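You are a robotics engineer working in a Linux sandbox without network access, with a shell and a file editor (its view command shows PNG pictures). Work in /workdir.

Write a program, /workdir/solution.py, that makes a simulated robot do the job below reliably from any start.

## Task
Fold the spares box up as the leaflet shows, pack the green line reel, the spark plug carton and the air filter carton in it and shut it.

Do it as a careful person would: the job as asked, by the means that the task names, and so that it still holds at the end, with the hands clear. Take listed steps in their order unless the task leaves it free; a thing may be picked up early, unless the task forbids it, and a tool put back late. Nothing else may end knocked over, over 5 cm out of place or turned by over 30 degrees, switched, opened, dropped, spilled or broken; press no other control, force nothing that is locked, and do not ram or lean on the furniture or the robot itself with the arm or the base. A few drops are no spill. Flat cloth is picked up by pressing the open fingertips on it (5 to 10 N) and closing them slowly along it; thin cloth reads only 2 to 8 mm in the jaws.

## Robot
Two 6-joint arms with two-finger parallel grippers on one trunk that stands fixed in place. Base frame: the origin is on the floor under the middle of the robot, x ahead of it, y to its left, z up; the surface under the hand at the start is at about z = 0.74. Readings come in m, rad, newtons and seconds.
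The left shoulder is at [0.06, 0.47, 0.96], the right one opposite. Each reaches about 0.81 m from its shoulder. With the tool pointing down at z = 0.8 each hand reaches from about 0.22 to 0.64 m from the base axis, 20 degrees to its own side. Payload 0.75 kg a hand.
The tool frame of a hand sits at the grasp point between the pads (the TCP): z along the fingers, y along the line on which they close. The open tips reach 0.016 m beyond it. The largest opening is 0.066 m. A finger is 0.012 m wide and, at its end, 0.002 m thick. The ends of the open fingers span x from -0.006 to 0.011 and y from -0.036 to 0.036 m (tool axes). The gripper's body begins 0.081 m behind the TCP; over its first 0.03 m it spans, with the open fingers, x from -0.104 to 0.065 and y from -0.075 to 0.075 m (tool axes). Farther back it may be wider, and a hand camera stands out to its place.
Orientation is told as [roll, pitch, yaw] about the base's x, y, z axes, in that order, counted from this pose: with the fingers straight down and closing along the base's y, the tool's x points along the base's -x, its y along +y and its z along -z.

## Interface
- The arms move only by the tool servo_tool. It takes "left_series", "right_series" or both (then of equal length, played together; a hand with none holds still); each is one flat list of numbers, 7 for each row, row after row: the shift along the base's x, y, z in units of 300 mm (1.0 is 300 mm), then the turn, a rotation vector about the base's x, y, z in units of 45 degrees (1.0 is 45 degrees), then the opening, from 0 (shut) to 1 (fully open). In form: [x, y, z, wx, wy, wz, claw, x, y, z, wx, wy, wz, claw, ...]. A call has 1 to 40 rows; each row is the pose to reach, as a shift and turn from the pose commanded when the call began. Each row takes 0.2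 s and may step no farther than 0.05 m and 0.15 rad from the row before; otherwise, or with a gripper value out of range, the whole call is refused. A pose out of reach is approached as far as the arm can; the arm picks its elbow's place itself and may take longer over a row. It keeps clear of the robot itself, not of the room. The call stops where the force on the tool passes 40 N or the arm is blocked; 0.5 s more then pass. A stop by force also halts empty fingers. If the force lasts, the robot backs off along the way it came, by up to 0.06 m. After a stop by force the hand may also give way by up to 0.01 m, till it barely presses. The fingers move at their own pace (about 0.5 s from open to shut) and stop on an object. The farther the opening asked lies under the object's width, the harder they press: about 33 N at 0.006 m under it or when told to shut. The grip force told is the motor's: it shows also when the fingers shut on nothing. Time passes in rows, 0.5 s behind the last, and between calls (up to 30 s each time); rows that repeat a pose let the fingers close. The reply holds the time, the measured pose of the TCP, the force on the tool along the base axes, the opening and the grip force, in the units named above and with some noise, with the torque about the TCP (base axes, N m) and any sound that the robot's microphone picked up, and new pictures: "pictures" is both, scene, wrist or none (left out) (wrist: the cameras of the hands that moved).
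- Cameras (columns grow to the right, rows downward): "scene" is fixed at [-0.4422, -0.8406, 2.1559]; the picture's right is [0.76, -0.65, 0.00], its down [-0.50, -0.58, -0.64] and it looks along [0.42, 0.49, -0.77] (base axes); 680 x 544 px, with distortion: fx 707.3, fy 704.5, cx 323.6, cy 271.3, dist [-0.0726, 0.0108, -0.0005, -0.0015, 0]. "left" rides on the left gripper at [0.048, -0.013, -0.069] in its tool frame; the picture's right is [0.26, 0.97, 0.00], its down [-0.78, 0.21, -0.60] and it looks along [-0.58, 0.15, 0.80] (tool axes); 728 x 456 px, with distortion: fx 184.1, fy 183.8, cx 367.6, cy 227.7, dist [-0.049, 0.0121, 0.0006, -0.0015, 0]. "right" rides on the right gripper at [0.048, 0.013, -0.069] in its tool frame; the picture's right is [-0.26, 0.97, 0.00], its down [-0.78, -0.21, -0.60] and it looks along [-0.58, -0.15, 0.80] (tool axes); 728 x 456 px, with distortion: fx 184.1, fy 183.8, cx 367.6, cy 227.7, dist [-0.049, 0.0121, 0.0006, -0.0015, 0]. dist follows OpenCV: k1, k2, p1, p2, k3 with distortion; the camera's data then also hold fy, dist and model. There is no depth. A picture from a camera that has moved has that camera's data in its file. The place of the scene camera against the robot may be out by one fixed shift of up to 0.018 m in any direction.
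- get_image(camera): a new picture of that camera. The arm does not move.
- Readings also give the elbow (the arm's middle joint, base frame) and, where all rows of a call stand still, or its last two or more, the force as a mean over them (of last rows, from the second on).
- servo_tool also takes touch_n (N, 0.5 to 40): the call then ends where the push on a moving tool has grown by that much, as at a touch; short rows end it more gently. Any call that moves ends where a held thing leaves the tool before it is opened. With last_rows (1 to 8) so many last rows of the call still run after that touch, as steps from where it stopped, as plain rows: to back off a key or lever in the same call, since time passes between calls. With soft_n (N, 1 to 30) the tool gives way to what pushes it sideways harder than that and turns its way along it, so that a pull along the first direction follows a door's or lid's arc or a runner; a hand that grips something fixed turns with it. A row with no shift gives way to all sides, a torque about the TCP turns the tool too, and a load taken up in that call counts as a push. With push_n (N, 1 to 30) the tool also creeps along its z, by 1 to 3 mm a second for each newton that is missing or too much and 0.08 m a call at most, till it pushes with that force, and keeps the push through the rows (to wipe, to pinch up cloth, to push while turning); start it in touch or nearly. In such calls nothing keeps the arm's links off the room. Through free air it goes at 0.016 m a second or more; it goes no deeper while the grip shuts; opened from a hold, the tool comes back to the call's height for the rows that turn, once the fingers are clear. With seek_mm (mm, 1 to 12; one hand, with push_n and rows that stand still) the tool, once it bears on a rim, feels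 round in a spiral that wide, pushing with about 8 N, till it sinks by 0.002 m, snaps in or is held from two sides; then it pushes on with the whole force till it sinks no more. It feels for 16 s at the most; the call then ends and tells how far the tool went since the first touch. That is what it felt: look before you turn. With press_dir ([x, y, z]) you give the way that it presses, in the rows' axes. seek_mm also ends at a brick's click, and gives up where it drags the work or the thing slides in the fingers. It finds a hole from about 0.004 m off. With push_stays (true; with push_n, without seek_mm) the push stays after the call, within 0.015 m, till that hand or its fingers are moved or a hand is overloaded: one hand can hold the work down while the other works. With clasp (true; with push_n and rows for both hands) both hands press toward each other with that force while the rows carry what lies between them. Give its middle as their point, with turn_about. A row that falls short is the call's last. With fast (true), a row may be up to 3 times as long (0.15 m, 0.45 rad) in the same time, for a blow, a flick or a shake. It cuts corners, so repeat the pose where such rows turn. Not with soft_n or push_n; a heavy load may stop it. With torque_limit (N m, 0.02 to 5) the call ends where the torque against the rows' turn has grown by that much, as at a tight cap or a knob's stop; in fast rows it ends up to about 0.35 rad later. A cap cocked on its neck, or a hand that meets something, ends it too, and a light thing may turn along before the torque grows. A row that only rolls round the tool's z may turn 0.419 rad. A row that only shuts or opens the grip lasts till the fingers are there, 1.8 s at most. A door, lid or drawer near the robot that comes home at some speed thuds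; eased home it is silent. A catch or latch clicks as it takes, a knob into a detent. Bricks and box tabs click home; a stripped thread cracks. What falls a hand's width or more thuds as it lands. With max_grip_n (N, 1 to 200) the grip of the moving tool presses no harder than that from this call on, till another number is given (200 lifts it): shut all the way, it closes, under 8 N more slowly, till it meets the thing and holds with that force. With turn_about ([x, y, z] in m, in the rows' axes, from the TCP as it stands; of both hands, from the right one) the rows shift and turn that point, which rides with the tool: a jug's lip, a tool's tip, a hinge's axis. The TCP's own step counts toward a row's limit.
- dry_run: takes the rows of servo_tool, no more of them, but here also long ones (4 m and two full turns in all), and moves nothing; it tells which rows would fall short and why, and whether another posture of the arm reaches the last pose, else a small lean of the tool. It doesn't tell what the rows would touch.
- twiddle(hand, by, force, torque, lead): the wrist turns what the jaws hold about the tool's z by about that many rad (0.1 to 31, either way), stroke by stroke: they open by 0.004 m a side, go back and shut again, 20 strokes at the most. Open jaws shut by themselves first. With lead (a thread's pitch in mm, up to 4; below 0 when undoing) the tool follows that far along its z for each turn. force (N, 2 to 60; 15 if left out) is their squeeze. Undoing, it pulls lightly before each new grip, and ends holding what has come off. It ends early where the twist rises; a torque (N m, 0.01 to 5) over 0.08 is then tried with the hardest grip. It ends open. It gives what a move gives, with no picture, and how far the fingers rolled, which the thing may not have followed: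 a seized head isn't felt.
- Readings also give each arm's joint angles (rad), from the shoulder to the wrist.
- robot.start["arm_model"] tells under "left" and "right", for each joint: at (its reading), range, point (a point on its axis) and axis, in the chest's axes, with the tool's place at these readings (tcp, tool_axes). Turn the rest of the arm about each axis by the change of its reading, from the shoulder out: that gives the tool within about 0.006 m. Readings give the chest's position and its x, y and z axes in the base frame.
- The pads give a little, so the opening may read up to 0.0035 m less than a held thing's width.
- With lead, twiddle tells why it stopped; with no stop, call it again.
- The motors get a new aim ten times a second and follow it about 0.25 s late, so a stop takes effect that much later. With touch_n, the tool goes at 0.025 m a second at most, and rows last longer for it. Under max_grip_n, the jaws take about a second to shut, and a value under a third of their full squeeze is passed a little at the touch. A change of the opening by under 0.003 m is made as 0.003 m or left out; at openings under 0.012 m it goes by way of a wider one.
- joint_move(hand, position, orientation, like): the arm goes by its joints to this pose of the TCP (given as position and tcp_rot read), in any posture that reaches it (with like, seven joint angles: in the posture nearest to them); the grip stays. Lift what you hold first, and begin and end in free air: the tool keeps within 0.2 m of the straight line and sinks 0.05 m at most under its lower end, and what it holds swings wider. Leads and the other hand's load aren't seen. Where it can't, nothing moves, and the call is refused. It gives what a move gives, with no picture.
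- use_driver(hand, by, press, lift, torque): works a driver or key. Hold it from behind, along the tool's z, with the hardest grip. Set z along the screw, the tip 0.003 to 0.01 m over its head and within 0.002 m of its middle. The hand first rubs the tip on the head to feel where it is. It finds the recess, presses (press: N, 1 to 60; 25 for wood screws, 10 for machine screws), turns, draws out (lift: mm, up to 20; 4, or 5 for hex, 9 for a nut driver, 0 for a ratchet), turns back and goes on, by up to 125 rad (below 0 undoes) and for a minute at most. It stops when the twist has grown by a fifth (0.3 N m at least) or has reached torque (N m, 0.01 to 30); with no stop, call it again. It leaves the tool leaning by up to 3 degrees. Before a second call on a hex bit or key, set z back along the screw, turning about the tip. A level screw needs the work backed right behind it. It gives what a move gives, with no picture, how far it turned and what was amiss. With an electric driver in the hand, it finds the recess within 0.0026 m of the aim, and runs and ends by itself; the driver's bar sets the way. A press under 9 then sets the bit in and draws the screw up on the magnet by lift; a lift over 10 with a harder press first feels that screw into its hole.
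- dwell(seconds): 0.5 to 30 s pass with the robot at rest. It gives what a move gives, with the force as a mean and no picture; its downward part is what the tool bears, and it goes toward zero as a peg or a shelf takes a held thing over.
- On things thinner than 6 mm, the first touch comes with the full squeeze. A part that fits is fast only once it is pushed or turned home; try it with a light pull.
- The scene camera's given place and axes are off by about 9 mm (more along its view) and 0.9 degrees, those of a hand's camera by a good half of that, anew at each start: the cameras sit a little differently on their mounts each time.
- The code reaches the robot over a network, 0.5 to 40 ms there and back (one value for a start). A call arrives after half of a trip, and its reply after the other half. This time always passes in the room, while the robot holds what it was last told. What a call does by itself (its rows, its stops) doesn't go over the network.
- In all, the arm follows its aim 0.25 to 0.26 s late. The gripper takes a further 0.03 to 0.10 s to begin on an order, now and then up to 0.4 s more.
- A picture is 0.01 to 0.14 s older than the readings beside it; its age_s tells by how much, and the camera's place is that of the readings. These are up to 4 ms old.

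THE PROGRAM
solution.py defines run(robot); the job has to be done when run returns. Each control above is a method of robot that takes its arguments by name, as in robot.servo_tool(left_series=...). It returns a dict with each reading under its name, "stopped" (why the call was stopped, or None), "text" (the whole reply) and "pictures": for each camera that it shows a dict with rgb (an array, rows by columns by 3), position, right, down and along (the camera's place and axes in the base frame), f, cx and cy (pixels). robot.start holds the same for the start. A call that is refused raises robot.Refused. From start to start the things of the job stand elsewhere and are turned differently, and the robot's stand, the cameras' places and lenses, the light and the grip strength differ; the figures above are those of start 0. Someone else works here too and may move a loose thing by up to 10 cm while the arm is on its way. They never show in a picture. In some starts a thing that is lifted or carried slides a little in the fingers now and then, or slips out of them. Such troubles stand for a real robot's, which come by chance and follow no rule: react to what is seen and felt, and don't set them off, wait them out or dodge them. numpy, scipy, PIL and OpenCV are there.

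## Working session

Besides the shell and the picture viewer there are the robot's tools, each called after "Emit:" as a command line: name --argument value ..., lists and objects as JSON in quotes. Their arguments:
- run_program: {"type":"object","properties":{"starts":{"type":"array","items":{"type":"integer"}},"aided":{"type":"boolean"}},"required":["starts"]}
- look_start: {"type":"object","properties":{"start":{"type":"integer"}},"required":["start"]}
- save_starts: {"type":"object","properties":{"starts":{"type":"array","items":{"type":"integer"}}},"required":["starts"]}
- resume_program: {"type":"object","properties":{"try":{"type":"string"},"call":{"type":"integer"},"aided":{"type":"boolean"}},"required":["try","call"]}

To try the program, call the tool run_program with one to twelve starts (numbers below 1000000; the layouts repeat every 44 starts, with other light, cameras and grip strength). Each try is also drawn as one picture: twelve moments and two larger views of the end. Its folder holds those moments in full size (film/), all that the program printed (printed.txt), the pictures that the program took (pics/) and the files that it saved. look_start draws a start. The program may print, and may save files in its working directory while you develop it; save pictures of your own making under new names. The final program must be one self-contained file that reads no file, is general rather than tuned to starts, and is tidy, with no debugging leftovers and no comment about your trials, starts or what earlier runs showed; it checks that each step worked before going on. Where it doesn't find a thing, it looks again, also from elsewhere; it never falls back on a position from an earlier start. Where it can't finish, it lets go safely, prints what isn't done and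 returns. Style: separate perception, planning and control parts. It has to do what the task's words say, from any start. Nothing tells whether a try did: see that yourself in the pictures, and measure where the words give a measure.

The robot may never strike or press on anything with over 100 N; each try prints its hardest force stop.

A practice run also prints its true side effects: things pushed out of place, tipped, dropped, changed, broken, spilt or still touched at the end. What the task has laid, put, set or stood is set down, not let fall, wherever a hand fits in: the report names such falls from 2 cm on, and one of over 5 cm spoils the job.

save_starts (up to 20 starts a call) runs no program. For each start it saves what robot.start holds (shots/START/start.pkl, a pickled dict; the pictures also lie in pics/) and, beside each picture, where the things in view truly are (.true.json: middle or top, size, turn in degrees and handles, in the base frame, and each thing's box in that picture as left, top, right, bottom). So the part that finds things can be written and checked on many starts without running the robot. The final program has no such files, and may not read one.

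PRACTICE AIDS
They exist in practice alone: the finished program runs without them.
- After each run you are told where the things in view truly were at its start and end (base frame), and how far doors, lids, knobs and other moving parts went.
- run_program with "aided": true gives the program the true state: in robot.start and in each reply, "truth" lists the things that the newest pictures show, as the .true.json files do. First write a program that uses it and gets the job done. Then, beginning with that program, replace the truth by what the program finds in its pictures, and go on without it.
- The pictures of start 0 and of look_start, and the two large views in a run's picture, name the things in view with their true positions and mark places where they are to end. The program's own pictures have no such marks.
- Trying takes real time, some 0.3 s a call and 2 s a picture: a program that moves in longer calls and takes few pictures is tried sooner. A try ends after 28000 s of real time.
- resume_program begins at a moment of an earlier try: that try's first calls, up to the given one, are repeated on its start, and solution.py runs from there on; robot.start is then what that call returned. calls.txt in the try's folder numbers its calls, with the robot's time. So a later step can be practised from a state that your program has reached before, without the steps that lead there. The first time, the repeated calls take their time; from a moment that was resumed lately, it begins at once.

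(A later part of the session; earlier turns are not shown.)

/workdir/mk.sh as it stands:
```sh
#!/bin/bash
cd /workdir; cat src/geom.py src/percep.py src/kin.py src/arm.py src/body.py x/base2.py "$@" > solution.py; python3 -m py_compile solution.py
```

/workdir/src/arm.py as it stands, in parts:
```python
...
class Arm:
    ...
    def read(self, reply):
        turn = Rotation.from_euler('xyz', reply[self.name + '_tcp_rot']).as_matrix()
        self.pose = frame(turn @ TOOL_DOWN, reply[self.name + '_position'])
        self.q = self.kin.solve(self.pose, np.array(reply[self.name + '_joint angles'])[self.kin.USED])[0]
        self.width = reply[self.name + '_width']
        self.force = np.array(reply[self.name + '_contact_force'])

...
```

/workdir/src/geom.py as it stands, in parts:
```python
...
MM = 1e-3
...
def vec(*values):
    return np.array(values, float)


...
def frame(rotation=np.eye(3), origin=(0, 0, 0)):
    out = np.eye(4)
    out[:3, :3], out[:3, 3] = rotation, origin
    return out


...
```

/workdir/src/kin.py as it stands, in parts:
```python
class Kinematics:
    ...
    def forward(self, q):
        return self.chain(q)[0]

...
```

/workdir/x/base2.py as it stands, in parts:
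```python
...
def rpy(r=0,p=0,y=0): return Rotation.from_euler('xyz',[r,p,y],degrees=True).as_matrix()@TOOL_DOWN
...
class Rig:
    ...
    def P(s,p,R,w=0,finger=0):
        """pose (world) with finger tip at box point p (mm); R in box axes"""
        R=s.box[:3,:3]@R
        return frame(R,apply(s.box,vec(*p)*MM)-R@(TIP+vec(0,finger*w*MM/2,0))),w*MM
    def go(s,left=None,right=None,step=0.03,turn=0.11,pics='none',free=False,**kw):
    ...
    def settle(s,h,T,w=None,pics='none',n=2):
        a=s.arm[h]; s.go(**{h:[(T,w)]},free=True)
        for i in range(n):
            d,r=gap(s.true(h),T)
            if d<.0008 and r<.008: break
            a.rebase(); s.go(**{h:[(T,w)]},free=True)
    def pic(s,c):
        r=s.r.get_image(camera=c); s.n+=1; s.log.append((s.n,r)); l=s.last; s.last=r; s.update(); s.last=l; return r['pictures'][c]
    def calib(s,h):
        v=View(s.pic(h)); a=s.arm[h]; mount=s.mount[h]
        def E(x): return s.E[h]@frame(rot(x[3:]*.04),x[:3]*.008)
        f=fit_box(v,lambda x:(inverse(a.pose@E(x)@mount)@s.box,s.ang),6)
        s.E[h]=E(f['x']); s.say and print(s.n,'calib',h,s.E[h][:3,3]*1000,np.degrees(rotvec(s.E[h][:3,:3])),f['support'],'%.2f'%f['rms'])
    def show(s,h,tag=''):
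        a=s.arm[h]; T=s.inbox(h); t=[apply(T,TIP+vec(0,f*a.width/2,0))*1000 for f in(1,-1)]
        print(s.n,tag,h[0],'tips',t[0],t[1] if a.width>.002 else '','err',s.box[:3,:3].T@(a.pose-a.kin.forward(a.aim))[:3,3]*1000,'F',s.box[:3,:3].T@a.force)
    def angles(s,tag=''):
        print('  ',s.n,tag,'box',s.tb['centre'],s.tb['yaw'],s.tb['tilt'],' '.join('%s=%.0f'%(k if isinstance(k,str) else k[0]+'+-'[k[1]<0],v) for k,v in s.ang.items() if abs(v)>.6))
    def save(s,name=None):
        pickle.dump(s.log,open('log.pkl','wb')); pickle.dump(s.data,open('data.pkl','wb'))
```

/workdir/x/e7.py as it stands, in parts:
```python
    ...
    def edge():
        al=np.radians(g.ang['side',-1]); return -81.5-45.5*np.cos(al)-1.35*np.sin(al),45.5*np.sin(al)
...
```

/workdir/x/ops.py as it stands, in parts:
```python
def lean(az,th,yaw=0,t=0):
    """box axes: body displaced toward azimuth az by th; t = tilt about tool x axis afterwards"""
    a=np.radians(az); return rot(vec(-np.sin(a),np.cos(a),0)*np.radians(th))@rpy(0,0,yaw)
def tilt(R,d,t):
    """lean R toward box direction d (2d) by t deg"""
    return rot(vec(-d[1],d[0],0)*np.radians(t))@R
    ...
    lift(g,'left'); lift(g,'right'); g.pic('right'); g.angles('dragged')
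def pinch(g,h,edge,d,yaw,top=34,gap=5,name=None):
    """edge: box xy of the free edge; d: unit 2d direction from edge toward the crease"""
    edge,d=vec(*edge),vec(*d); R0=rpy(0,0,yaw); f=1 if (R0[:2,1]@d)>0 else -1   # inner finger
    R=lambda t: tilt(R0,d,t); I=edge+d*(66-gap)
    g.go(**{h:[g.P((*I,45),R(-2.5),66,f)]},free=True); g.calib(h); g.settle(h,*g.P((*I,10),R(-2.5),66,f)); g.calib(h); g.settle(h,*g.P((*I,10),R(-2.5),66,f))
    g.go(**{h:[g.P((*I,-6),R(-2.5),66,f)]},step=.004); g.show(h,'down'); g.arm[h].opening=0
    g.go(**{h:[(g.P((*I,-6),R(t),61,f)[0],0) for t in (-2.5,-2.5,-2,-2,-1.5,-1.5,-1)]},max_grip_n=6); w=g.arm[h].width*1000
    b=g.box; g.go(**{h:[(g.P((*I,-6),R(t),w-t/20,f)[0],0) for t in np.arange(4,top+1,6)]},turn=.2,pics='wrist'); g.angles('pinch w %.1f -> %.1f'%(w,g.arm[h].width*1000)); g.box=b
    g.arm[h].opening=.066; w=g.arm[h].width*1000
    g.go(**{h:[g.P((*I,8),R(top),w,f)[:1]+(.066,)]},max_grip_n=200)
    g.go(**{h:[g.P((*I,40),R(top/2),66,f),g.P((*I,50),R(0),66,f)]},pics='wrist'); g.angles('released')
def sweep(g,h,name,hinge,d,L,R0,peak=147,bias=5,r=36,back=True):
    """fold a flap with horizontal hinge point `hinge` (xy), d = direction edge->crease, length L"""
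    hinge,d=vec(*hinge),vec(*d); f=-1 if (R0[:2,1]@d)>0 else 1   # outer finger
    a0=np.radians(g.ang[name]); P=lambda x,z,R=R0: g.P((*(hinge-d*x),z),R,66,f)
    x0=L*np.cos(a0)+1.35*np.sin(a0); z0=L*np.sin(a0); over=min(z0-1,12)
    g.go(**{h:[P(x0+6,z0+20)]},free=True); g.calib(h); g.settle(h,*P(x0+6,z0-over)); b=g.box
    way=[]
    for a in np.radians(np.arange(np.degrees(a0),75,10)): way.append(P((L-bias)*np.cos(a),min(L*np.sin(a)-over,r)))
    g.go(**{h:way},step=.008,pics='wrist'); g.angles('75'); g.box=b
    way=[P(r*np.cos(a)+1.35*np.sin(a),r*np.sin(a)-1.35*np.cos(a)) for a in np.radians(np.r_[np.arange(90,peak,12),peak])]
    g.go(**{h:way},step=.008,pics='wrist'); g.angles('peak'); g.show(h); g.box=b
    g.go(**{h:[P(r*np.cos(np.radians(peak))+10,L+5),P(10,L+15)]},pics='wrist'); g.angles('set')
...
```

```bash
cd /workdir
cat > x/e9.py <<'E'
def resync(g,h):
    a=g.arm[h]; a.aim=a.q.copy(); a.command=a.kin.forward(a.q+a.sag+a.SLACK*a.heading)
def run(robot):
    g=Rig(robot,8); h='right'; a=g.arm[h]
    g.go(left=[g.P((0,280,160),lean(100,20,-80),66)])
    g.go(right=[g.P((60,-60,90),rpy(0,0,90),66)],pics='wrist'); g.calib(h)
    d=vec(-1,0); R0=rpy(0,0,90); f=1; R=lambda t: tilt(R0,d,t); I=vec(127,0)+d*64
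    for t0,N,Pn in ((-4,9,25),(-4,13,28)):
        g.settle(h,*g.P((*I,14),R(t0),66,f)); D=-3
        g.go(right=[g.P((*I,D),R(t0),66,f)],step=.004); b=g.box
        g.go(right=[g.P((*I,D),R(t0),66,f)]*3,push_n=Pn); g.show(h,'push'); print(g.last['text'][:300])
        a.opening=0
        for t in (-4,-2,1,5,9,13,18,24,30):
            g.go(right=[(g.P((*I,D),R(t),60,f)[0],0)],max_grip_n=N,pics='wrist',push_n=Pn); g.box=b
            print('t%d w%.1f G%.1f a%.1f %s'%(t,a.width*1000,g.last['right_grasp_force'],g.ang['side',1],g.tb['centre']),a.force)
            if a.width<.04: break
        a.opening=a.width
        g.go(right=[(g.P((*I,45),R(t),60,f)[0],.066)],max_grip_n=200); resync(g,h)
        g.go(right=[g.P((*I,30),R(0),66,f)],pics='wrist'); g.angles()
        if g.ang['side',1]>3: break
    g.save()
E
./mk.sh x/ops.py x/e9.py
```

```text
(no output)
```

Emit:
resume_program --try "021_start8" --call 19 --aided true

```text
start 8: the program ran to its end; ended at 51 s after 30 calls; force stops 0; side effects: none; picture: runs/029_start8/film.png
truly, at the start (base frame, m): spares box middle [0.425, -0.163, 0.741], turned -169.0 degrees; green line reel middle [0.348, 0.196, 0.749], turned -109.0 degrees; spares box inside top [0.425, -0.165, 0.743], turned -169.0 degrees; spark plug carton middle [0.446, 0.175, 0.749], turned -116.0 degrees; air filter carton middle [0.539, 0.202, 0.748], turned -74.0 degrees; spares box inner wall middle [0.397, -0.02, 0.741], turned to 0.0 degrees (shut 90.0, open 0.0); spares box right side middle [0.323, -0.183, 0.741], turned to 0.0 degrees (shut 90.0, open 0.0); spares box right front ear middle [0.304, -0.088, 0.741], turned to -0.0 degrees (shut 90.0, open 0.0); spares box wall top middle [0.402, -0.045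, 0.741], turned to -0.0 degrees (shut 90.0, open 0.0); spares box front wall middle [0.407, -0.071, 0.741], turned to -0.0 degrees (shut 90.0, open 0.0); spares box right back ear middle [0.341, -0.275, 0.741], turned to 0.0 degrees (shut 90.0, open 0.0); spares box left front ear middle [0.509, -0.048, 0.741], turned to -0.0 degrees (shut 90.0, open 0.0); spares box back wall middle [0.443, -0.256, 0.741], turned to -0.0 degrees (shut 90.0, open 0.0); spares box left side middle [0.527, -0.143, 0.741], turned to 0.0 degrees (shut 90.0, open 0.0); spares box right lid wing middle [0.369, -0.364, 0.741], turned to 0.0 degrees (shut 90.0, open 0.0); spares box left back ear middle [0.545, -0.235, 0.741], turned to 0.0 degrees (shut 90.0, open 0.0)
truly, at the end (base frame, m): spares box middle [0.367, -0.106, 0.742], turned -176.0 degrees; green line reel middle [0.348, 0.196, 0.749], turned -109.0 degrees; spares box inside top [0.367, -0.108, 0.743], turned -176.0 degrees; spark plug carton middle [0.446, 0.175, 0.749], turned -116.0 degrees; air filter carton middle [0.539, 0.202, 0.748], turned -74.0 degrees; spares box left side middle [0.471, -0.099, 0.742], turned to 0.1 degrees (shut 90.0, open 0.0); spares box left back ear middle [0.477, -0.193, 0.742], turned to 0.1 degrees (shut 90.0, open 0.0); spares box left front ear middle [0.464, -0.003, 0.742], turned to 0.1 degrees (shut 90.0, open 0.0); spares box back wall middle [0.373, -0.2, 0.742], turned to -0.0 degrees (shut 90.0, open 0.0); spares box front wall middle [0.361, -0.012, 0.742], turned to 0.0 degrees (shut 90.0, open 0.0); spares box wall top middle [0.359, 0.014, 0.742], turned to 0.1 degrees (shut 90.0, open 0.0); spares box left lid wing middle [0.473, -0.286, 0.742], turned to 0.1 degrees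 (shut 90.0, open 0.0); spares box inner wall middle [0.357, 0.039, 0.742], turned to 0.0 degrees (shut 90.0, open 0.0); spares box lid middle [0.379, -0.289, 0.742], turned to -0.0 degrees (shut 90.0, open 0.0); spares box right side middle [0.263, -0.113, 0.742], turned to 0.1 degrees (shut 90.0, open 0.0); spares box right back ear middle [0.27, -0.207, 0.742], turned to 0.1 degrees (shut 90.0, open 0.0)
truly, parts that move: spares box inner wall turns from 90 (shut) to 0 (open) degrees: 0 at the start, 0 to 0 on the way, 0 at the end; spares box right side turns from 90 (shut) to 0 (open) degrees: 0 at the start, 0 to 0.1 on the way, 0.1 at the end; spares box right front ear turns from 90 (shut) to 0 (open) degrees: -0 at the start, -0 to -0 on the way, 0 at the end; spares box wall top turns from 90 (shut) to 0 (open) degrees: -0 at the start, -0 to 0.1 on the way, 0.1 at the end; spares box front wall turns from 90 (shut) to 0 (open) degrees: -0 at the start, -0 to 0.1 on the way, 0 at the end; spares box right back ear turns from 90 (shut) to 0 (open) degrees: 0 at the start, 0 to 0.1 on the way, 0.1 at the end; spares box left front ear turns from 90 (shut) to 0 (open) degrees: -0 at the start, -0 to 0.1 on the way, 0.1 at the end; spares box back wall turns from 90 (shut) to 0 (open) degrees: -0 at the start, -0 to -0 on the way, -0 at the end
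10 push r tips [63.7 -2.4  4.7] [127.   -2.4   0. ] err [-0.5 -2.2  7.7] F [-12.5 -11.9  25.1]
t: 32.0
left_position: [0.3651, 0.1655, 0.9139]
left_tcp_rot: [-0.007, -0.342, -1.379]
left_contact_force: [1.5, -2.0, -1.9]
left_mean force: [1.33, -1.31, -1.17]
left_ft_torque: [-0.04, 0.0, 0.03]
left_width: 0.0657
left_grasp_force: 0.0
left_joint angles: [0.682, 0.185, 0.0, 1.876, 0.3, 0.841, -0.
t-4 w57.2 G7.1 a0.3 [0.371, -0.118, 0.741] [ 1.5 -1.3 14.6]
t-2 w57.0 G7.3 a2.4 [0.371, -0.118, 0.741] [-0.4 -3.2 18.3]
t1 w56.8 G7.6 a7.0 [0.372, -0.117, 0.741] [-1.3 -5.1 21.6]
t5 w56.4 G8.5 a11.9 [0.372, -0.116, 0.741] [-3.  -4.9 22.1]
t9 w40.7 G0.5 a0.0 [0.378, -0.111, 0.741] [-3.6 -4.3 17.1]
t13 w32.5 G0.5 a0.0 [0.382, -0.108, 0.741] [-3.3 -3.7 20.1]
   18  box [0.369, -0.111, 0.741] -177.0 0 
23 push r tips [64.7 -1.   4.1] [127.7  -1.2  -0. ] err [ 0.2 -1.   7.4] F [-13.3 -11.3  25.9]
t: 44.8
left_position: [0.3655, 0.1656, 0.9156]
left_tcp_rot: [-0.005, -0.344, -1.38]
left_contact_force: [1.2, -1.5, -1.4]
left_mean force: [1.2, -1.14, -0.87]
left_ft_torque: [-0.01, -0.05, 0.02]
left_width: 0.0657
left_grasp_force: 0.0
left_joint angles: [0.681, 0.183, 0.0, 1.876, 0.298, 0.841, -
t-4 w59.1 G11.6 a0.7 [0.37, -0.11, 0.741] [ 1.  -2.1 17.3]
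t-2 w58.0 G9.2 a2.9 [0.371, -0.109, 0.741] [-2.4 -4.5 21.5]
t1 w57.2 G11.3 a6.9 [0.371, -0.109, 0.741] [-3.  -5.5 22.9]
t5 w56.6 G11.7 a12.5 [0.372, -0.108, 0.741] [-4.7 -6.5 26.1]
t9 w36.5 G0.0 a0.1 [0.38, -0.103, 0.742] [-6.4 -4.3 17.5]
   30  box [0.367, -0.106, 0.742] -176.0 0
```

```bash
cd /workdir; cat > x/e9.py <<'E'
def resync(g,h):
    a=g.arm[h]; a.aim=a.q.copy(); a.command=a.kin.forward(a.q+a.sag+a.SLACK*a.heading)
def run(robot):
    g=Rig(robot,8); h='right'; a=g.arm[h]
    g.go(left=[g.P((0,280,160),lean(100,20,-80),66)])
    g.go(right=[g.P((60,-60,90),rpy(0,0,90),66)],pics='wrist'); g.calib(h)
    d=vec(-1,0); R0=rpy(0,0,90); f=1; R=lambda t: tilt(R0,d,t); I=vec(127,0)+d*64
    for t0,N,Pn,B,ts in ((-4,4,20,2,(-4,-2,0,2,4,5.5,7,8.5,10,12,14)),(-4,16,30,5,(-4,-2,2,4,5.5,7,8.5,10,12,14,17,20)),(-4,9,25,3,(-4,-2,24))):
        g.settle(h,*g.P((*I,14),R(t0),66,f)); D=-3
        g.go(right=[g.P((*I,D),R(t0),66,f)],step=.004); b=g.box
        g.go(right=[g.P((*I,D),R(t0),66,f)]*3,push_n=Pn)
        a.opening=0
        for t in ts:
            J=I+d*B*(t>-4)
            g.go(right=[(g.P((*J,D),R(t),60,f)[0],0)],max_grip_n=N,pics='wrist',push_n=Pn,turn=.12); g.box=b
            print('t%.1f w%.1f G%.1f a%.1f %s'%(t,a.width*1000,g.last['right_grasp_force'],g.ang['side',1],g.tb['centre']),a.force)
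            if a.width<.045: break
        a.opening=a.width
        g.go(right=[(g.P((*I,45),R(t),60,f)[0],.066)],max_grip_n=200); resync(g,h)
        g.go(right=[g.P((*I,30),R(0),66,f)],pics='wrist'); g.angles()
        if g.ang['side',1]>3: break
    g.save()
E
./mk.sh x/ops.py x/e9.py
```

```text
(no output)
```

Emit:
resume_program --try "021_start8" --call 19 --aided true

```text
start 8: the program ran to its end; ended at 57 s after 37 calls; force stops 0; side effects: none; picture: runs/030_start8/film.png
truly, at the start (base frame, m): spares box middle [0.425, -0.163, 0.741], turned -169.0 degrees; green line reel middle [0.348, 0.196, 0.749], turned -109.0 degrees; spares box inside top [0.425, -0.165, 0.743], turned -169.0 degrees; spark plug carton middle [0.446, 0.175, 0.749], turned -116.0 degrees; air filter carton middle [0.539, 0.202, 0.748], turned -74.0 degrees; spares box inner wall middle [0.397, -0.02, 0.741], turned to 0.0 degrees (shut 90.0, open 0.0); spares box right side middle [0.323, -0.183, 0.741], turned to 0.0 degrees (shut 90.0, open 0.0); spares box right front ear middle [0.304, -0.088, 0.741], turned to -0.0 degrees (shut 90.0, open 0.0); spares box wall top middle [0.402, -0.045, 0.741], turned to -0.0 degrees (shut 90.0, open 0.0); spares box front wall middle [0.407, -0.071, 0.741], turned to -0.0 degrees (shut 90.0, open 0.0); spares box right back ear middle [0.341, -0.275, 0.741], turned to 0.0 degrees (shut 90.0, open 0.0); spares box left front ear middle [0.509, -0.048, 0.741], turned to -0.0 degrees (shut 90.0, open 0.0); spares box back wall middle [0.443, -0.256, 0.741], turned to -0.0 degrees (shut 90.0, open 0.0); spares box left side middle [0.527, -0.143, 0.741], turned to 0.0 degrees (shut 90.0, open 0.0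); spares box right lid wing middle [0.369, -0.364, 0.741], turned to 0.0 degrees (shut 90.0, open 0.0); spares box left back ear middle [0.545, -0.235, 0.741], turned to 0.0 degrees (shut 90.0, open 0.0)
truly, at the end (base frame, m): spares box middle [0.362, -0.11, 0.742], turned -176.0 degrees; green line reel middle [0.348, 0.196, 0.749], turned -109.0 degrees; spares box inside top [0.362, -0.112, 0.743], turned -176.0 degrees; spark plug carton middle [0.446, 0.175, 0.749], turned -116.0 degrees; air filter carton middle [0.539, 0.202, 0.748], turned -74.0 degrees; spares box left side middle [0.465, -0.103, 0.745], turned to 9.7 degrees (shut 90.0, open 0.0); spares box left back ear middle [0.471, -0.197, 0.745], turned to 0.0 degrees (shut 90.0, open 0.0); spares box left front ear middle [0.459, -0.007, 0.745], turned to 0.0 degrees (shut 90.0, open 0.0); spares box back wall middle [0.368, -0.204, 0.742], turned to -0.0 degrees (shut 90.0, open 0.0); spares box front wall middle [0.356, -0.016, 0.742], turned to 0.1 degrees (shut 90.0, open 0.0); spares box wall top middle [0.354, 0.01, 0.742], turned to 0.1 degrees (shut 90.0, open 0.0); spares box inner wall middle [0.353, 0.035, 0.742], turned to -0.0 degrees (shut 90.0, open 0.0); spares box left lid wing middle [0.467, -0.29, 0.742], turned to 0.1 degrees (shut 90.0, open 0.0); spares box right side middle [0.258, -0.116, 0.742], turned to 0.0 degrees (shut 90.0, open 0.0); spares box lid middle [0.373, -0.293, 0.742], turned to 0.0 degrees (shut 90.0, open 0.0); spares box right back ear middle [0.264, -0.21, 0.742], turned to 0.0 degrees (shut 90.0, open 0.0)
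truly, parts that move: spares box inner wall turns from 90 (shut) to 0 (open) degrees: 0 at the start, 0 to 0 on the way, -0 at the end; spares box right side turns from 90 (shut) to 0 (open) degrees: 0 at the start, 0 to 0.1 on the way, 0 at the end; spares box right front ear turns from 90 (shut) to 0 (open) degrees: -0 at the start, -0 to -0 on the way, 0 at the end; spares box wall top turns from 90 (shut) to 0 (open) degrees: -0 at the start, -0 to 0.1 on the way, 0.1 at the end; spares box front wall turns from 90 (shut) to 0 (open) degrees: -0 at the start, -0 to 0.1 on the way, 0.1 at the end; spares box right back ear turns from 90 (shut) to 0 (open) degrees: 0 at the start, 0 to 0 on the way, 0 at the end; spares box left front ear turns from 90 (shut) to 0 (open) degrees: -0 at the start, -0 to -0 on the way, 0 at the end; spares box back wall turns from 90 (shut) to 0 (open) degrees: -0 at the start, -0 to 0.1 on the way, -0 at the end
t-4.0 w58.3 G5.6 a0.2 [0.371, -0.118, 0.741] [ 3.3  0.5 11. ]
t-2.0 w58.1 G5.8 a2.7 [0.371, -0.118, 0.741] [ 1.9 -1.4 15.3]
t0.0 w58.1 G5.9 a5.3 [0.371, -0.118, 0.741] [ 0.  -2.7 17.2]
t2.0 w58.1 G5.3 a7.5 [0.371, -0.118, 0.741] [-1.  -3.7 19.1]
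t4.0 w49.2 G1.2 a0.4 [0.374, -0.116, 0.741] [-1.4 -3.7 19.6]
t5.5 w34.2 G1.6 a0.4 [0.379, -0.112, 0.741] [-3.9 -3.1 16.7]
   18  box [0.368, -0.114, 0.742] -178.0 0 
t-4.0 w58.5 G15.3 a0.9 [0.37, -0.113, 0.741] [-0.2 -3.4 19.3]
t-2.0 w58.3 G14.6 a4.4 [0.37, -0.113, 0.741] [ 0.8 -3.7 20.6]
t2.0 w58.1 G14.1 a9.7 [0.37, -0.113, 0.741] [-2.1 -6.2 26.5]
t4.0 w58.0 G13.7 a12.3 [0.371, -0.113, 0.741] [-3.6 -7.1 28.6]
t5.5 w57.8 G15.1 a14.7 [0.371, -0.112, 0.741] [-3.  -6.7 29.9]
t7.0 w57.6 G14.6 a16.6 [0.371, -0.112, 0.741] [-4.1 -7.4 30.2]
t8.5 w56.8 G15.3 a18.4 [0.372, -0.111, 0.741] [-3.9 -8.5 27.9]
t10.0 w56.6 G15.2 a20.0 [0.372, -0.11, 0.741] [-4.8 -8.5 31.1]
t12.0 w56.4 G14.2 a22.7 [0.372, -0.11, 0.741] [-5.3 -7.4 31.2]
t14.0 w56.0 G13.1 a25.5 [0.373, -0.11, 0.741] [-4.5 -8.1 30.5]
t17.0 w55.7 G14.3 a29.4 [0.373, -0.109, 0.741] [-4.9 -7.2 30.6]
t20.0 w26.4 G0.2 a9.7 [0.377, -0.106, 0.741] [-3.4 -6.6 23.1]
   37  box [0.362, -0.11, 0.742] -176.0 0 side+=10
```

```bash
cd /workdir
python3 - <<'E'
s=open('/workdir/x/ops.py').read()
i=s.index('def pinch'); j=s.index('def sweep')
s=s[:i]+'''def resync(g,h):
    a=g.arm[h]; a.aim=a.q.copy(); a.command=a.kin.forward(a.q+a.sag+a.SLACK*a.heading)
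def pinch(g,h,name,hinge,d,L,yaw,top=30,G=18,push=30,gap=2.5):
    """hinge: box xy on the crease; d: unit 2d direction from edge toward the crease"""
    a=g.arm[h]; hinge,d=vec(*hinge),vec(*d); R0=rpy(0,0,yaw); f=1 if (R0[:2,1]@d)>0 else -1   # inner finger
    a0=np.radians(max(0,g.ang[name])); t0=-4 if a0<.05 else -1
    R=lambda t: tilt(R0,d,t); I=hinge+d*min(20,66-gap-L*np.cos(a0)); top0=L*np.sin(a0)
    g.go(**{h:[g.P((*I,60),R(t0),66,f)]},free=True); g.calib(h); g.settle(h,*g.P((*I,14+top0),R(t0),66,f))
    g.go(**{h:[g.P((*I,-3),R(t0),66,f)]},step=.004); b=g.box
    g.go(**{h:[g.P((*I,-3),R(t0),66,f)]*3},push_n=push); a.opening=0; J=I+d*4
    g.go(**{h:[(g.P((*J,-3),R(t),58,f)[0],0) for t in (t0,t0,t0,t0/2)]},max_grip_n=G,push_n=push); w=a.width*1000
    g.go(**{h:[(g.P((*J,-3),R(t),w,f)[0],0) for t in np.arange(top,0,-5)[::-1]]},pics='wrist',push_n=push); peak=g.ang[name]; w2=a.width*1000; F=a.force; g.box=b
    a.opening=.066; T=a.kin.forward(a.aim)@g.E[h]
    g.go(**{h:[(T,.066)]},max_grip_n=200)
    T=frame(T[:3,:3],T[:3,3]-T[:3,2]*.06); g.go(**{h:[(T,.066)]}); resync(g,h)
    g.go(**{h:[g.P((*I,65),R(0),66,f)]},pics='wrist'); g.angles('pinch w %.1f->%.1f peak %.0f F %s'%(w,w2,peak,F))
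'''+s[j:]
open('/workdir/x/ops.py','w').write(s)
E
cat > x/e9.py <<'E'
def run(robot):
    g=Rig(robot,8); h='right'; a=g.arm[h]
    g.go(left=[g.P((0,280,160),lean(100,20,-80),66)])
    g.go(right=[g.P((60,-60,90),rpy(0,0,90),66)],pics='wrist'); g.calib(h)
    for s in (1,-1):
        for k in range(4):
            if g.ang['side',s]>45: break
            pinch(g,h,('side',s),(s*81.5,0),(-s,0),45.5,90,top=25 if g.ang['side',s]<3 else 35)
    g.pic('scene'); g.save()
E
./mk.sh x/ops.py x/e9.py
```

```text
(no output)
```

Emit:
resume_program --try "021_start8" --call 19 --aided true

```text
start 8: the program ran to its end; ended at 84 s after 54 calls; force stops 2, the hardest at 43 N; side effects: none; picture: runs/031_start8/film.png
truly, at the start (base frame, m): spares box middle [0.425, -0.163, 0.741], turned -169.0 degrees; green line reel middle [0.348, 0.196, 0.749], turned -109.0 degrees; spares box inside top [0.425, -0.165, 0.743], turned -169.0 degrees; spark plug carton middle [0.446, 0.175, 0.749], turned -116.0 degrees; air filter carton middle [0.539, 0.202, 0.748], turned -74.0 degrees; spares box inner wall middle [0.397, -0.02, 0.741], turned to 0.0 degrees (shut 90.0, open 0.0); spares box right side middle [0.323, -0.183, 0.741], turned to 0.0 degrees (shut 90.0, open 0.0); spares box right front ear middle [0.304, -0.088, 0.741], turned to -0.0 degrees (shut 90.0, open 0.0); spares box wall top middle [0.402, -0.045, 0.741], turned to -0.0 degrees (shut 90.0, open 0.0); spares box front wall middle [0.407, -0.071, 0.741], turned to -0.0 degrees (shut 90.0, open 0.0); spares box right back ear middle [0.341, -0.275, 0.741], turned to 0.0 degrees (shut 90.0, open 0.0); spares box left front ear middle [0.509, -0.048, 0.741], turned to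 -0.0 degrees (shut 90.0, open 0.0); spares box back wall middle [0.443, -0.256, 0.741], turned to -0.0 degrees (shut 90.0, open 0.0); spares box left side middle [0.527, -0.143, 0.741], turned to 0.0 degrees (shut 90.0, open 0.0); spares box right lid wing middle [0.369, -0.364, 0.741], turned to 0.0 degrees (shut 90.0, open 0.0); spares box left back ear middle [0.545, -0.235, 0.741], turned to 0.0 degrees (shut 90.0, open 0.0)
truly, at the end (base frame, m): spares box middle [0.255, -0.084, 0.742], turned 177.0 degrees; green line reel middle [0.348, 0.196, 0.749], turned -109.0 degrees; spares box inside top [0.255, -0.086, 0.743], turned 177.0 degrees; spark plug carton middle [0.446, 0.175, 0.749], turned -116.0 degrees; air filter carton middle [0.539, 0.202, 0.748], turned -74.0 degrees; spares box right side middle [0.151, -0.078, 0.742], turned to 0.0 degrees (shut 90.0, open 0.0); spares box front wall middle [0.261, 0.01, 0.742], turned to 0.2 degrees (shut 90.0, open 0.0); spares box back wall middle [0.25, -0.178, 0.742], turned to -0.0 degrees (shut 90.0, open 0.0); spares box right front ear middle [0.157, 0.019, 0.742], turned to 0.0 degrees (shut 90.0, open 0.0); spares box wall top middle [0.262, 0.036, 0.742], turned to 0.0 degrees (shut 90.0, open 0.0); spares box right back ear middle [0.146, -0.172, 0.742], turned to 0.0 degrees (shut 90.0, open 0.0); spares box left side middle [0.357, -0.09, 0.751], turned to 25.9 degrees (shut 90.0, open 0.0); spares box inner wall middle [0.263, 0.062, 0.742], turned to -0.0 degrees (shut 90.0, open 0.0); spares box left front ear middle [0.362, 0.007, 0.751], turned to 0.1 degrees (shut 90.0, open 0.0); spares box left back ear middle [0.351, -0.183, 0.751], turned to 0.2 degrees (shut 90.0, open 0.0); spares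 box lid middle [0.245, -0.267, 0.742], turned to -0.0 degrees (shut 90.0, open 0.0)
truly, parts that move: spares box inner wall turns from 90 (shut) to 0 (open) degrees: 0 at the start, 0 to 0 on the way, -0 at the end; spares box right side turns from 90 (shut) to 0 (open) degrees: 0 at the start, 0 to 0.1 on the way, 0 at the end; spares box right front ear turns from 90 (shut) to 0 (open) degrees: -0 at the start, -0 to 0.1 on the way, 0 at the end; spares box wall top turns from 90 (shut) to 0 (open) degrees: -0 at the start, -0 to 0.1 on the way, 0 at the end; spares box front wall turns from 90 (shut) to 0 (open) degrees: -0 at the start, -0 to 0.3 on the way, 0.2 at the end; spares box right back ear turns from 90 (shut) to 0 (open) degrees: 0 at the start, 0 to 0.1 on the way, 0 at the end; spares box left front ear turns from 90 (shut) to 0 (open) degrees: -0 at the start, -0 to 0.2 on the way, 0.1 at the end; spares box back wall turns from 90 (shut) to 0 (open) degrees: -0 at the start, -0 to 0.1 on the way, -0 at the end
   17 pinch w 42.9->0.0 peak 0 F [-1.9 -5.4 20.7] box [0.313, -0.098, 0.742] 169.0 0 side+=2
   29 pinch w 42.4->40.5 peak 31 F [ 2.4 -5.1 28.7] box [0.274, -0.093, 0.742] 174.0 0 side+=9
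   STOP 38 stopped in row 7 (right hand): the force on the tool passed its limit at 43 N (the readings are from after the
   41 pinch w 42.0->40.1 peak 48 F [-2.  -3.4  6.2] box [0.265, -0.088, 0.742] 176.0 0 side+=19
   STOP 50 stopped in row 7 (right hand): the force on the tool passed its limit at 42 N (the readings are from after the
   53 pinch w 44.6->37.6 peak 58 F [-1.5 -1.7  4.9] box [0.255, -0.084, 0.742] 177.0 0 side+=26
   REACH 54  row 5 (row 5: the arm would meet the robot's body; short by 0.004 m and 0.0 rad)
```

```bash
cd /workdir; cat runs/018_start8/printed.txt | cut -c1-200 | grep -v calib; sed -n '/^def run/,$p' runs/018_start8/solution.py; cat runs/019_start8/printed.txt | cut -c1-200| grep -v calib;  sed -n '/^def run/,$p' runs/019_start8/solution.py; tail -3 runs/018_start8/calls.txt
```

```text
9 down r tips [-132.1    0.6    0.4] [-66.3   0.3   2.9] err [-0.1  0.4 10.1] F [-10.2  -9.1  27.3]
     shut grip 7.6 0.0583 side 0.7 [0.428, -0.161, 0.741] [-7.7 -6.9 19.5]
     up34 grip 0.0 0.039 side 16.2 [0.426, -0.162, 0.741] [ 1.8  2.  11.3]
   12  box [0.43, -0.162, 0.742] -169.0 0 side-=12
   13  box [0.43, -0.162, 0.742] -169.0 0 side-=12
19 down r tips [-131.    -0.2    0.8] [-65.2   0.    3.6] err [ 0.1 -0.1 10.6] F [-9.  -6.4 27.3]
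     shut grip 6.8 0.058 side 13.1 [0.433, -0.159, 0.741] [-6.3 -6.6 18. ]
     up10 grip 7.4 0.0566 side 27.8 [0.433, -0.159, 0.741] [-6.6 -5.1 17.1]
     up22 grip 4.5 0.0536 side 44.6 [0.433, -0.159, 0.741] [-5.4 -3.4 18.1]
     up34 grip 5.3 0.05 side 60.7 [0.433, -0.159, 0.741] [-3.2 -2.3 17.4]
   24  box [0.437, -0.159, 0.742] -169.0 0 side-=28
   25  box [0.437, -0.159, 0.742] -169.0 0 side-=28
30 down r tips [-127.7    1.2    2. ] [-61.9   0.8   5. ] err [-0.5  1.  11.9] F [-8.  -6.6 27.9]
     shut grip 7.4 0.0555 side 28.2 [0.44, -0.158, 0.741] [-7.3 -7.2 20.3]
     up10 grip 4.5 0.0526 side 44.9 [0.44, -0.158, 0.741] [-7.4 -5.9 19.1]
     up22 grip 6.6 0.0481 side 63.2 [0.44, -0.158, 0.741] [-5.4 -3.  18.3]
     up34 grip 4.1 0.0428 side 80.9 [0.44, -0.158, 0.741] [-2.  -0.9 16.5]
   35  box [0.442, -0.158, 0.742] -170.0 0 side-=40
   36  box [0.442, -0.158, 0.742] -170.0 0 side-=40
42 down r tips [-121.6    0.9    4.1] [-55.8   0.7   7.1] err [ 0.6  0.7 14. ] F [-11.5 -10.5  31.7]
     shut grip 4.5 0.0629 side 39.7 [0.443, -0.157, 0.741] [-10.3  -9.3  24.7]
     up10 grip 3.9 0.0477 side 61.3 [0.445, -0.156, 0.741] [ 0.6 -1.1 13.6]
     up22 grip 1.5 0.0365 side 87.5 [0.445, -0.156, 0.741] [-1.2 -1.1 15.6]
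     up34 grip 2.3 0.0232 side 112.8 [0.445, -0.156, 0.741] [ 1.5  1.4 14.9]
   47  box [0.453, -0.155, 0.742] -170.0 0 side-=56
   48  box [0.453, -0.155, 0.742] -170.0 0 side-=56
def run(robot):
    g=Rig(robot); h='right'
    g.go(left=[(frame(rpy(),(.3,.3,1.0)),None)],right=[g.P((-100,0,70),rpy(0,0,90),64)],free=True)
    g.calib(h)
    R=lambda t: rot([0,np.radians(t),0])@rpy(0,0,90)
    for k in range(4):
        al=np.radians(g.ang['side',-1]); e=-81.5-45.5*np.cos(al)-1.35*np.sin(al); hh=45.5*np.sin(al)
        g.go(right=[g.P((e-5,0,hh+12),R(-2.5),66,1)],free=True); g.calib(h); g.settle(h,*g.P((e-5,0,8),R(-2.5),66,1))
        g.go(right=[g.P((e+61,0,-7),R(-2.5),66,-1)],step=.004,pics='wrist'); g.show(h,'down')
        b=g.box
        def st(tag): print('    ',tag,'grip',g.last['right_grasp_force'],g.last['right_width'],'side',g.ang['side',-1],g.tb['centre'],g.arm[h].force); g.box=b
        g.arm[h].opening=0
        g.go(right=[(g.P((e+61,0,-7),R(t),61,-1)[0],0) for t in (-2.5,-2.5,-2,-2,-1.5,-1.5,-1)],pics='wrist',max_grip_n=6); st('shut')
        w=g.arm[h].width*1000
        for ts in ([(4,10,16,22,28,34)] if k==0 else [(4,10),(16,22),(28,34)]):
            w=g.arm[h].width*1000
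            g.go(right=[(g.P((e+61,0,-7),R(t),w,-1)[0],0) for t in ts],turn=.2,pics='wrist'); st('up%d'%ts[-1])
        w=g.arm[h].width*1000
        g.go(right=[g.P((e+61,0,-3),R(15),w+3,-1),g.P((e+61,0,1),R(-2.5),66,-1)],pics='both',max_grip_n=200); g.angles()
        g.go(right=[g.P((e+61,0,60),R(-2.5),66,-1)],pics='both'); g.angles()
    g.save()
     push0 t 60.9 grip 0.0 0.0659 side 56.0 [0.453, -0.155, 0.742] -170.0 0 [-3.5 -3.2  1.1]
     push4 t 61.8 grip 0.0 0.0659 side 56.0 [0.453, -0.155, 0.742] -170.0 0 [-3.4 -3.2  1.7]
     push8 t 62.7 grip 0.0 0.0659 side 56.0 [0.457, -0.155, 0.742] -171.0 0 [-3.9 -3.2  2.2]
     push14 t 63.6 grip 0.0 0.0659 side 56.0 [0.462, -0.154, 0.742] -171.0 0 [-4.3 -3.3  1.1]
     back t 64.9 grip 0.1 0.0659 side 56.0 [0.462, -0.154, 0.742] -171.0 0 [ 4.   3.2 -2.9]
     shut t 72.3 grip 15.5 0.0023 side 88.5 [0.464, -0.154, 0.741] -172.0 0 [-5.4 -3.9 12.8]
     open t 74.0 grip 0.1 0.0496 side 56.0 [0.465, -0.155, 0.742] -173.0 0 [ 3.3  2.8 -1.5]
     free t 74.9 grip 0.2 0.0496 side 56.0 [0.465, -0.155, 0.742] -173.0 0 [ 0.  -0.6 -2.8]
     shut t 81.8 grip 15.9 0.0023 side 88.1 [0.467, -0.155, 0.741] -174.0 0 [-8.4 -5.6 17. ]
     open t 103.4 grip 0.0 0.05 side 56.0 [0.47, -0.154, 0.742] -174.0 0 [ 3.2  2.8 -2.7]
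     free t 104.3 grip 0.1 0.05 side 56.0 [0.47, -0.154, 0.742] -174.0 0 [-0.1  0.6 -2.6]
     shut t 111.4 grip 15.4 0.0086 side 89.2 [0.469, -0.152, 0.741] -174.0 0 [-7.8 -5.6 16.2]
     tilt t 113.9 grip 15.6 0.0027 side 120.9 [0.471, -0.152, 0.741] -174.0 0 [-0.5 -1.1 13.6]
     open t 116.7 grip 0.0 0.0503 side 64.0 [0.472, -0.152, 0.742] -175.0 0 [ 3.2  2.8 -2.3]
     free t 117.6 grip 0.0 0.0503 side 64.0 [0.472, -0.152, 0.742] -175.0 0 [-0.9 -0.5 -2.4]
     shut t 128.6 grip 16.6 0.0068 side 90.4 [0.473, -0.152, 0.741] -176.0 0 [-5.3 -4.2 14.6]
     tilt t 131.2 grip 15.4 0.0023 side 125.7 [0.474, -0.151, 0.741] -176.0 0 [-3.6 -1.7 15.9]
     open t 159.6 grip 0.0 0.0496 side 74.7 [0.477, -0.152, 0.741] -177.0 0 [ 3.8  4.1 -3.2]
     free t 160.5 grip 0.1 0.0496 side 74.7 [0.477, -0.152, 0.741] -177.0 0 [-0.4 -0.5 -2.2]
     later t 160.5 grip 0.1 0.0496 side 74.7 [0.477, -0.152, 0.741] -177.0 0 [-0.4 -0.5 -2.2]
def run(robot):
    g=Rig(robot,8); h='right'
    R=lambda t: rot([0,np.radians(t),0])@rpy(0,0,90)
    g.calib(h); g.calib(h)
    def edge():
        al=np.radians(g.ang['side',-1]); return -81.5-45.5*np.cos(al)-1.35*np.sin(al),45.5*np.sin(al)
    def st(tag): print('    ',tag,'t',g.last['t'],'grip',g.last['right_grasp_force'],g.last['right_width'],'side',g.ang['side',-1],g.tb['centre'],g.tb['yaw'],g.tb['tilt'],g.arm[h].force)
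    e,hh=edge(); b=g.box
    g.go(right=[g.P((e-8,0,hh+12),R(0),66,1),g.P((e-8,0,20),R(0),66,1)],free=True)
    for d in (0,4,8,14):
        g.box=b; g.go(right=[g.P((e+d,0,20),R(0),66,1)],pics='wrist',step=.004); st('push%d'%d)
    g.box=b; g.go(right=[g.P((e,0,20),R(0),66,1)],pics='wrist',step=.004); st('back')
    for hold,tm in ((0,0),(20,0),(0,40),(25,40)):
        e,hh=edge(); W=e+5; W=-70-(e-6)
        g.go(right=[g.P((-70,0,20),R(0),W,-1)],free=True); g.calib(h); g.settle(h,*g.P((-70,0,8),R(0),W,-1))
        g.go(right=[g.P((-70,0,-3),R(0),W,-1)],step=.004); b=g.box
        g.go(right=[g.P((-70-min(9,W-w),0,-3),R(0),w,-1) for w in np.arange(W,3,-5)]+[g.P((-80,0,-3),R(0),0,-1)]*3,pics='wrist',max_grip_n=15); st('shut')
        if tm: g.go(right=[g.P((-80,0,0),R(tm),0,-1)],pics='wrist'); st('tilt')
        if hold: robot.dwell(seconds=hold)
        g.go(right=[g.P((-80,0,0),R(0),0,-1),g.P((-80,0,10),R(0),0,-1),g.P((-70,0,10),R(0),50,-1)],pics='wrist'); st('open')
        g.go(right=[g.P((-70,0,50),R(0),50,-1)],pics='wrist'); st('free')
    robot.dwell(seconds=30); g.pic(h); st('later')
    g.save()
46 54.2 s servo_tool
47 56.1 s servo_tool
48 57.2 s servo_tool
```

```bash
cd /workdir
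python3 - <<'E'
s=open('/workdir/x/ops.py').read()
i=s.index('def pinch'); j=s.index('def sweep')
s=s[:i]+'''def pinch(g,h,name,hinge,d,L,yaw,top=30,G=18,push=30,gap=2.5,over=None,hold=0):
    """hinge: box xy on the crease; d: unit 2d direction from edge toward the crease"""
    a=g.arm[h]; hinge,d=vec(*hinge),vec(*d); R0=rpy(0,0,yaw); f=1 if (R0[:2,1]@d)>0 else -1   # inner finger
    a0=np.radians(max(0,g.ang[name])); t0=-3.5 if a0<.05 else -1
    R=lambda t: tilt(R0,d,t); A=min(30,66-gap-L*np.cos(a0)-1.35*np.sin(a0)); I=hinge+d*A; top0=L*np.sin(a0)
    P=lambda t,w,z=-3: g.P((*I,z),R(t),w,f)[0]
    g.go(**{h:[(P(t0,66,60),.066)]},free=True); g.calib(h); g.settle(h,P(t0,66,12+top0),.066)
    g.go(**{h:[(P(t0,66),.066)]},step=.004); b=g.box
    g.go(**{h:[(P(t0,66),.066)]*3},push_n=push); a.opening=0
    g.go(**{h:[(P(t0,62),0)]*3},max_grip_n=G,push_n=push); w=a.width*1000; out='w %.1f'%w
    g.go(**{h:[(P(t0/2,w),0)]*2+[(P(t,w-t*t/90*min(1,.3+a0*2)),0) for t in np.arange(top,0,-5)[::-1]]},pics='wrist',push_n=push); g.box=b
    w=a.width*1000; out+=' -> %.1f a %.0f F %s'%(w,g.ang[name],a.force)
    if over:
        a.opening=a.width
        for w2 in over:
            g.go(**{h:[(P(top,x),max(0,x-3)*MM) for x in np.arange(w2,w,4)[::-1]]},pics='wrist',max_grip_n=25); g.box=b
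            w=a.width*1000; out+='\\n      %.0f: w %.1f G %.0f a %.0f F %s'%(w2,w,g.last[h+'_grasp_force'],g.ang[name],a.force)
        if hold: g.r.dwell(seconds=hold)
        g.go(**{h:[(P(top,w,15),w*MM)]},step=.006,max_grip_n=200)
        g.go(**{h:[(P(top/2,66,25),.066),(P(0,66,70),.066)]},step=.012)
    else:
        a.opening=.066
        g.go(**{h:[(P(top,(w+66)/2,3),.066),(P(top/2,66,20),.066),(P(0,66,70),.066)]},step=.012,max_grip_n=200)
    resync(g,h); g.go(**{h:[(P(0,66,65),.066)]},pics='wrist'); g.angles(out)
'''+s[j:]
open('/workdir/x/ops.py','w').write(s)
E
cat > x/e9.py <<'E'
def run(robot):
    g=Rig(robot,8); h='right'; a=g.arm[h]
    g.go(left=[g.P((0,280,160),lean(100,20,-80),66)])
    g.go(right=[g.P((60,-60,90),rpy(0,0,90),66)],pics='wrist'); g.calib(h)
    for s in (1,-1):
        for k in range(5):
            c=g.ang['side',s]; arg=(g,h,('side',s),(s*81.5,0),(-s,0),45.5,90)
            if c<4: pinch(*arg,top=18,G=15,push=27)
            elif c<20: pinch(*arg,top=35,G=8,push=16)
            else: pinch(*arg,top=36,G=8,push=16,over=(30,20,14,10,6,2)); break
    g.pic('scene'); g.save()
E
./mk.sh x/ops.py x/e9.py
```

```text
(no output)
```

Emit:
resume_program --try "021_start8" --call 19 --aided true

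```text
start 8: the program ran to its end; ended at 103 s after 66 calls; force stops 0; side effects: none; picture: runs/032_start8/film.png
truly, at the start (base frame, m): spares box middle [0.425, -0.163, 0.741], turned -169.0 degrees; green line reel middle [0.348, 0.196, 0.749], turned -109.0 degrees; spares box inside top [0.425, -0.165, 0.743], turned -169.0 degrees; spark plug carton middle [0.446, 0.175, 0.749], turned -116.0 degrees; air filter carton middle [0.539, 0.202, 0.748], turned -74.0 degrees; spares box inner wall middle [0.397, -0.02, 0.741], turned to 0.0 degrees (shut 90.0, open 0.0); spares box right side middle [0.323, -0.183, 0.741], turned to 0.0 degrees (shut 90.0, open 0.0); spares box right front ear middle [0.304, -0.088, 0.741], turned to -0.0 degrees (shut 90.0, open 0.0); spares box wall top middle [0.402, -0.045, 0.741], turned to -0.0 degrees (shut 90.0, open 0.0); spares box front wall middle [0.407, -0.071, 0.741], turned to -0.0 degrees (shut 90.0, open 0.0); spares box right back ear middle [0.341, -0.275, 0.741], turned to 0.0 degrees (shut 90.0, open 0.0); spares box left front ear middle [0.509, -0.048, 0.741], turned to -0.0 degrees (shut 90.0, open 0.0); spares box back wall middle [0.443, -0.256, 0.741], turned to -0.0 degrees (shut 90.0, open 0.0); spares box left side middle [0.527, -0.143, 0.741], turned to 0.0 degrees (shut 90.0, open 0.0); spares box right lid wing middle [0.369, -0.364, 0.741], turned to 0.0 degrees (shut 90.0, open 0.0); spares box left back ear middle [0.545, -0.235, 0.741], turned to 0.0 degrees (shut 90.0, open 0.0)
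truly, at the end (base frame, m): spares box middle [0.325, -0.108, 0.741], turned -172.0 degrees; green line reel middle [0.348, 0.196, 0.749], turned -109.0 degrees; spares box inside top [0.325, -0.11, 0.743], turned -172.0 degrees; spark plug carton middle [0.446, 0.175, 0.749], turned -116.0 degrees; air filter carton middle [0.539, 0.202, 0.748], turned -74.0 degrees; spares box right side middle [0.222, -0.124, 0.742], turned to 0.2 degrees (shut 90.0, open 0.0); spares box right front ear middle [0.208, -0.028, 0.742], turned to 0.2 degrees (shut 90.0, open 0.0); spares box right back ear middle [0.236, -0.216, 0.742], turned to 0.1 degrees (shut 90.0, open 0.0); spares box front wall middle [0.311, -0.015, 0.742], turned to 0.0 degrees (shut 90.0, open 0.0); spares box back wall middle [0.338, -0.202, 0.741], turned to 0.0 degrees (shut 90.0, open 0.0); spares box wall top middle [0.307, 0.01, 0.742], turned to 0.1 degrees (shut 90.0, open 0.0); spares box inner wall middle [0.304, 0.036, 0.742], turned to -0.0 degrees (shut 90.0, open 0.0); spares box left side middle [0.424, -0.094, 0.754], turned to 33.8 degrees (shut 90.0, open 0.0); spares box right lid wing middle [0.259, -0.306, 0.742], turned to 0.1 degrees (shut 90.0, open 0.0); spares box left front ear middle [0.41, 0.002, 0.754], turned to 0.0 degrees (shut 90.0, open 0.0); spares box lid middle [0.351, -0.29, 0.741], turned to -0.0 degrees (shut 90.0, open 0.0)
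truly, parts that move: spares box inner wall turns from 90 (shut) to 0 (open) degrees: 0 at the start, 0 to 0 on the way, -0 at the end; spares box right side turns from 90 (shut) to 0 (open) degrees: 0 at the start, 0 to 0.2 on the way, 0.2 at the end; spares box right front ear turns from 90 (shut) to 0 (open) degrees: -0 at the start, -0 to 0.2 on the way, 0.2 at the end; spares box wall top turns from 90 (shut) to 0 (open) degrees: -0 at the start, -0 to 0.1 on the way, 0.1 at the end; spares box front wall turns from 90 (shut) to 0 (open) degrees: -0 at the start, -0 to 0.1 on the way, 0 at the end; spares box right back ear turns from 90 (shut) to 0 (open) degrees: 0 at the start, 0 to 0.1 on the way, 0.1 at the end; spares box left front ear turns from 90 (shut) to 0 (open) degrees: -0 at the start, -0 to -0 on the way, 0 at the end; spares box back wall turns from 90 (shut) to 0 (open) degrees: -0 at the start, -0 to -0 on the way, 0 at the end
   15 w 56.8 -> 20.7 a 2 F [-5.1 -5.9 22.2] box [0.364, -0.116, 0.742] -178.0 0 side+=2
   26 w 52.1 -> 41.4 a 26 F [-2.8 -5.3 22.8] box [0.353, -0.116, 0.742] -176.0 0 side+=7
   36 w 58.1 -> 27.2 a 14 F [-2.1 -3.7 12.1] box [0.35, -0.111, 0.742] -175.0 0 side+=14
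   47 w 61.4 -> 50.3 a 55 F [ 3.2 -2.7 15.8] box [0.346, -0.107, 0.742] -174.0 0 side+=24
   63 w 57.0 -> 42.6 a 72 F [ 2.9 -1.8 14. ]
      30: w 38.2 G 26 a 56 F [ 0.6 -5.6 25.4]
      20: w 37.6 G 25 a 57 F [ 1.3 -5.8 30.8]
      14: w 37.2 G 24 a 57 F [ 2.1 -6.  32.3]
      10: w 36.1 G 23 a 58 F [ 4.3 -4.8 31.5]
      6: w 35.5 G 25 a 59 F [ 2.6 -6.6 33.5]
      2: w 34.0 G 26 a 60 F [ 2.6 -7.6 36.4] box [0.325, -0.108, 0.741] -172.0 0 side+=34
   REACH 66  row 1 (row 1: the arm would meet the robot's body; short by 0.026 m and 0.035 rad)
```

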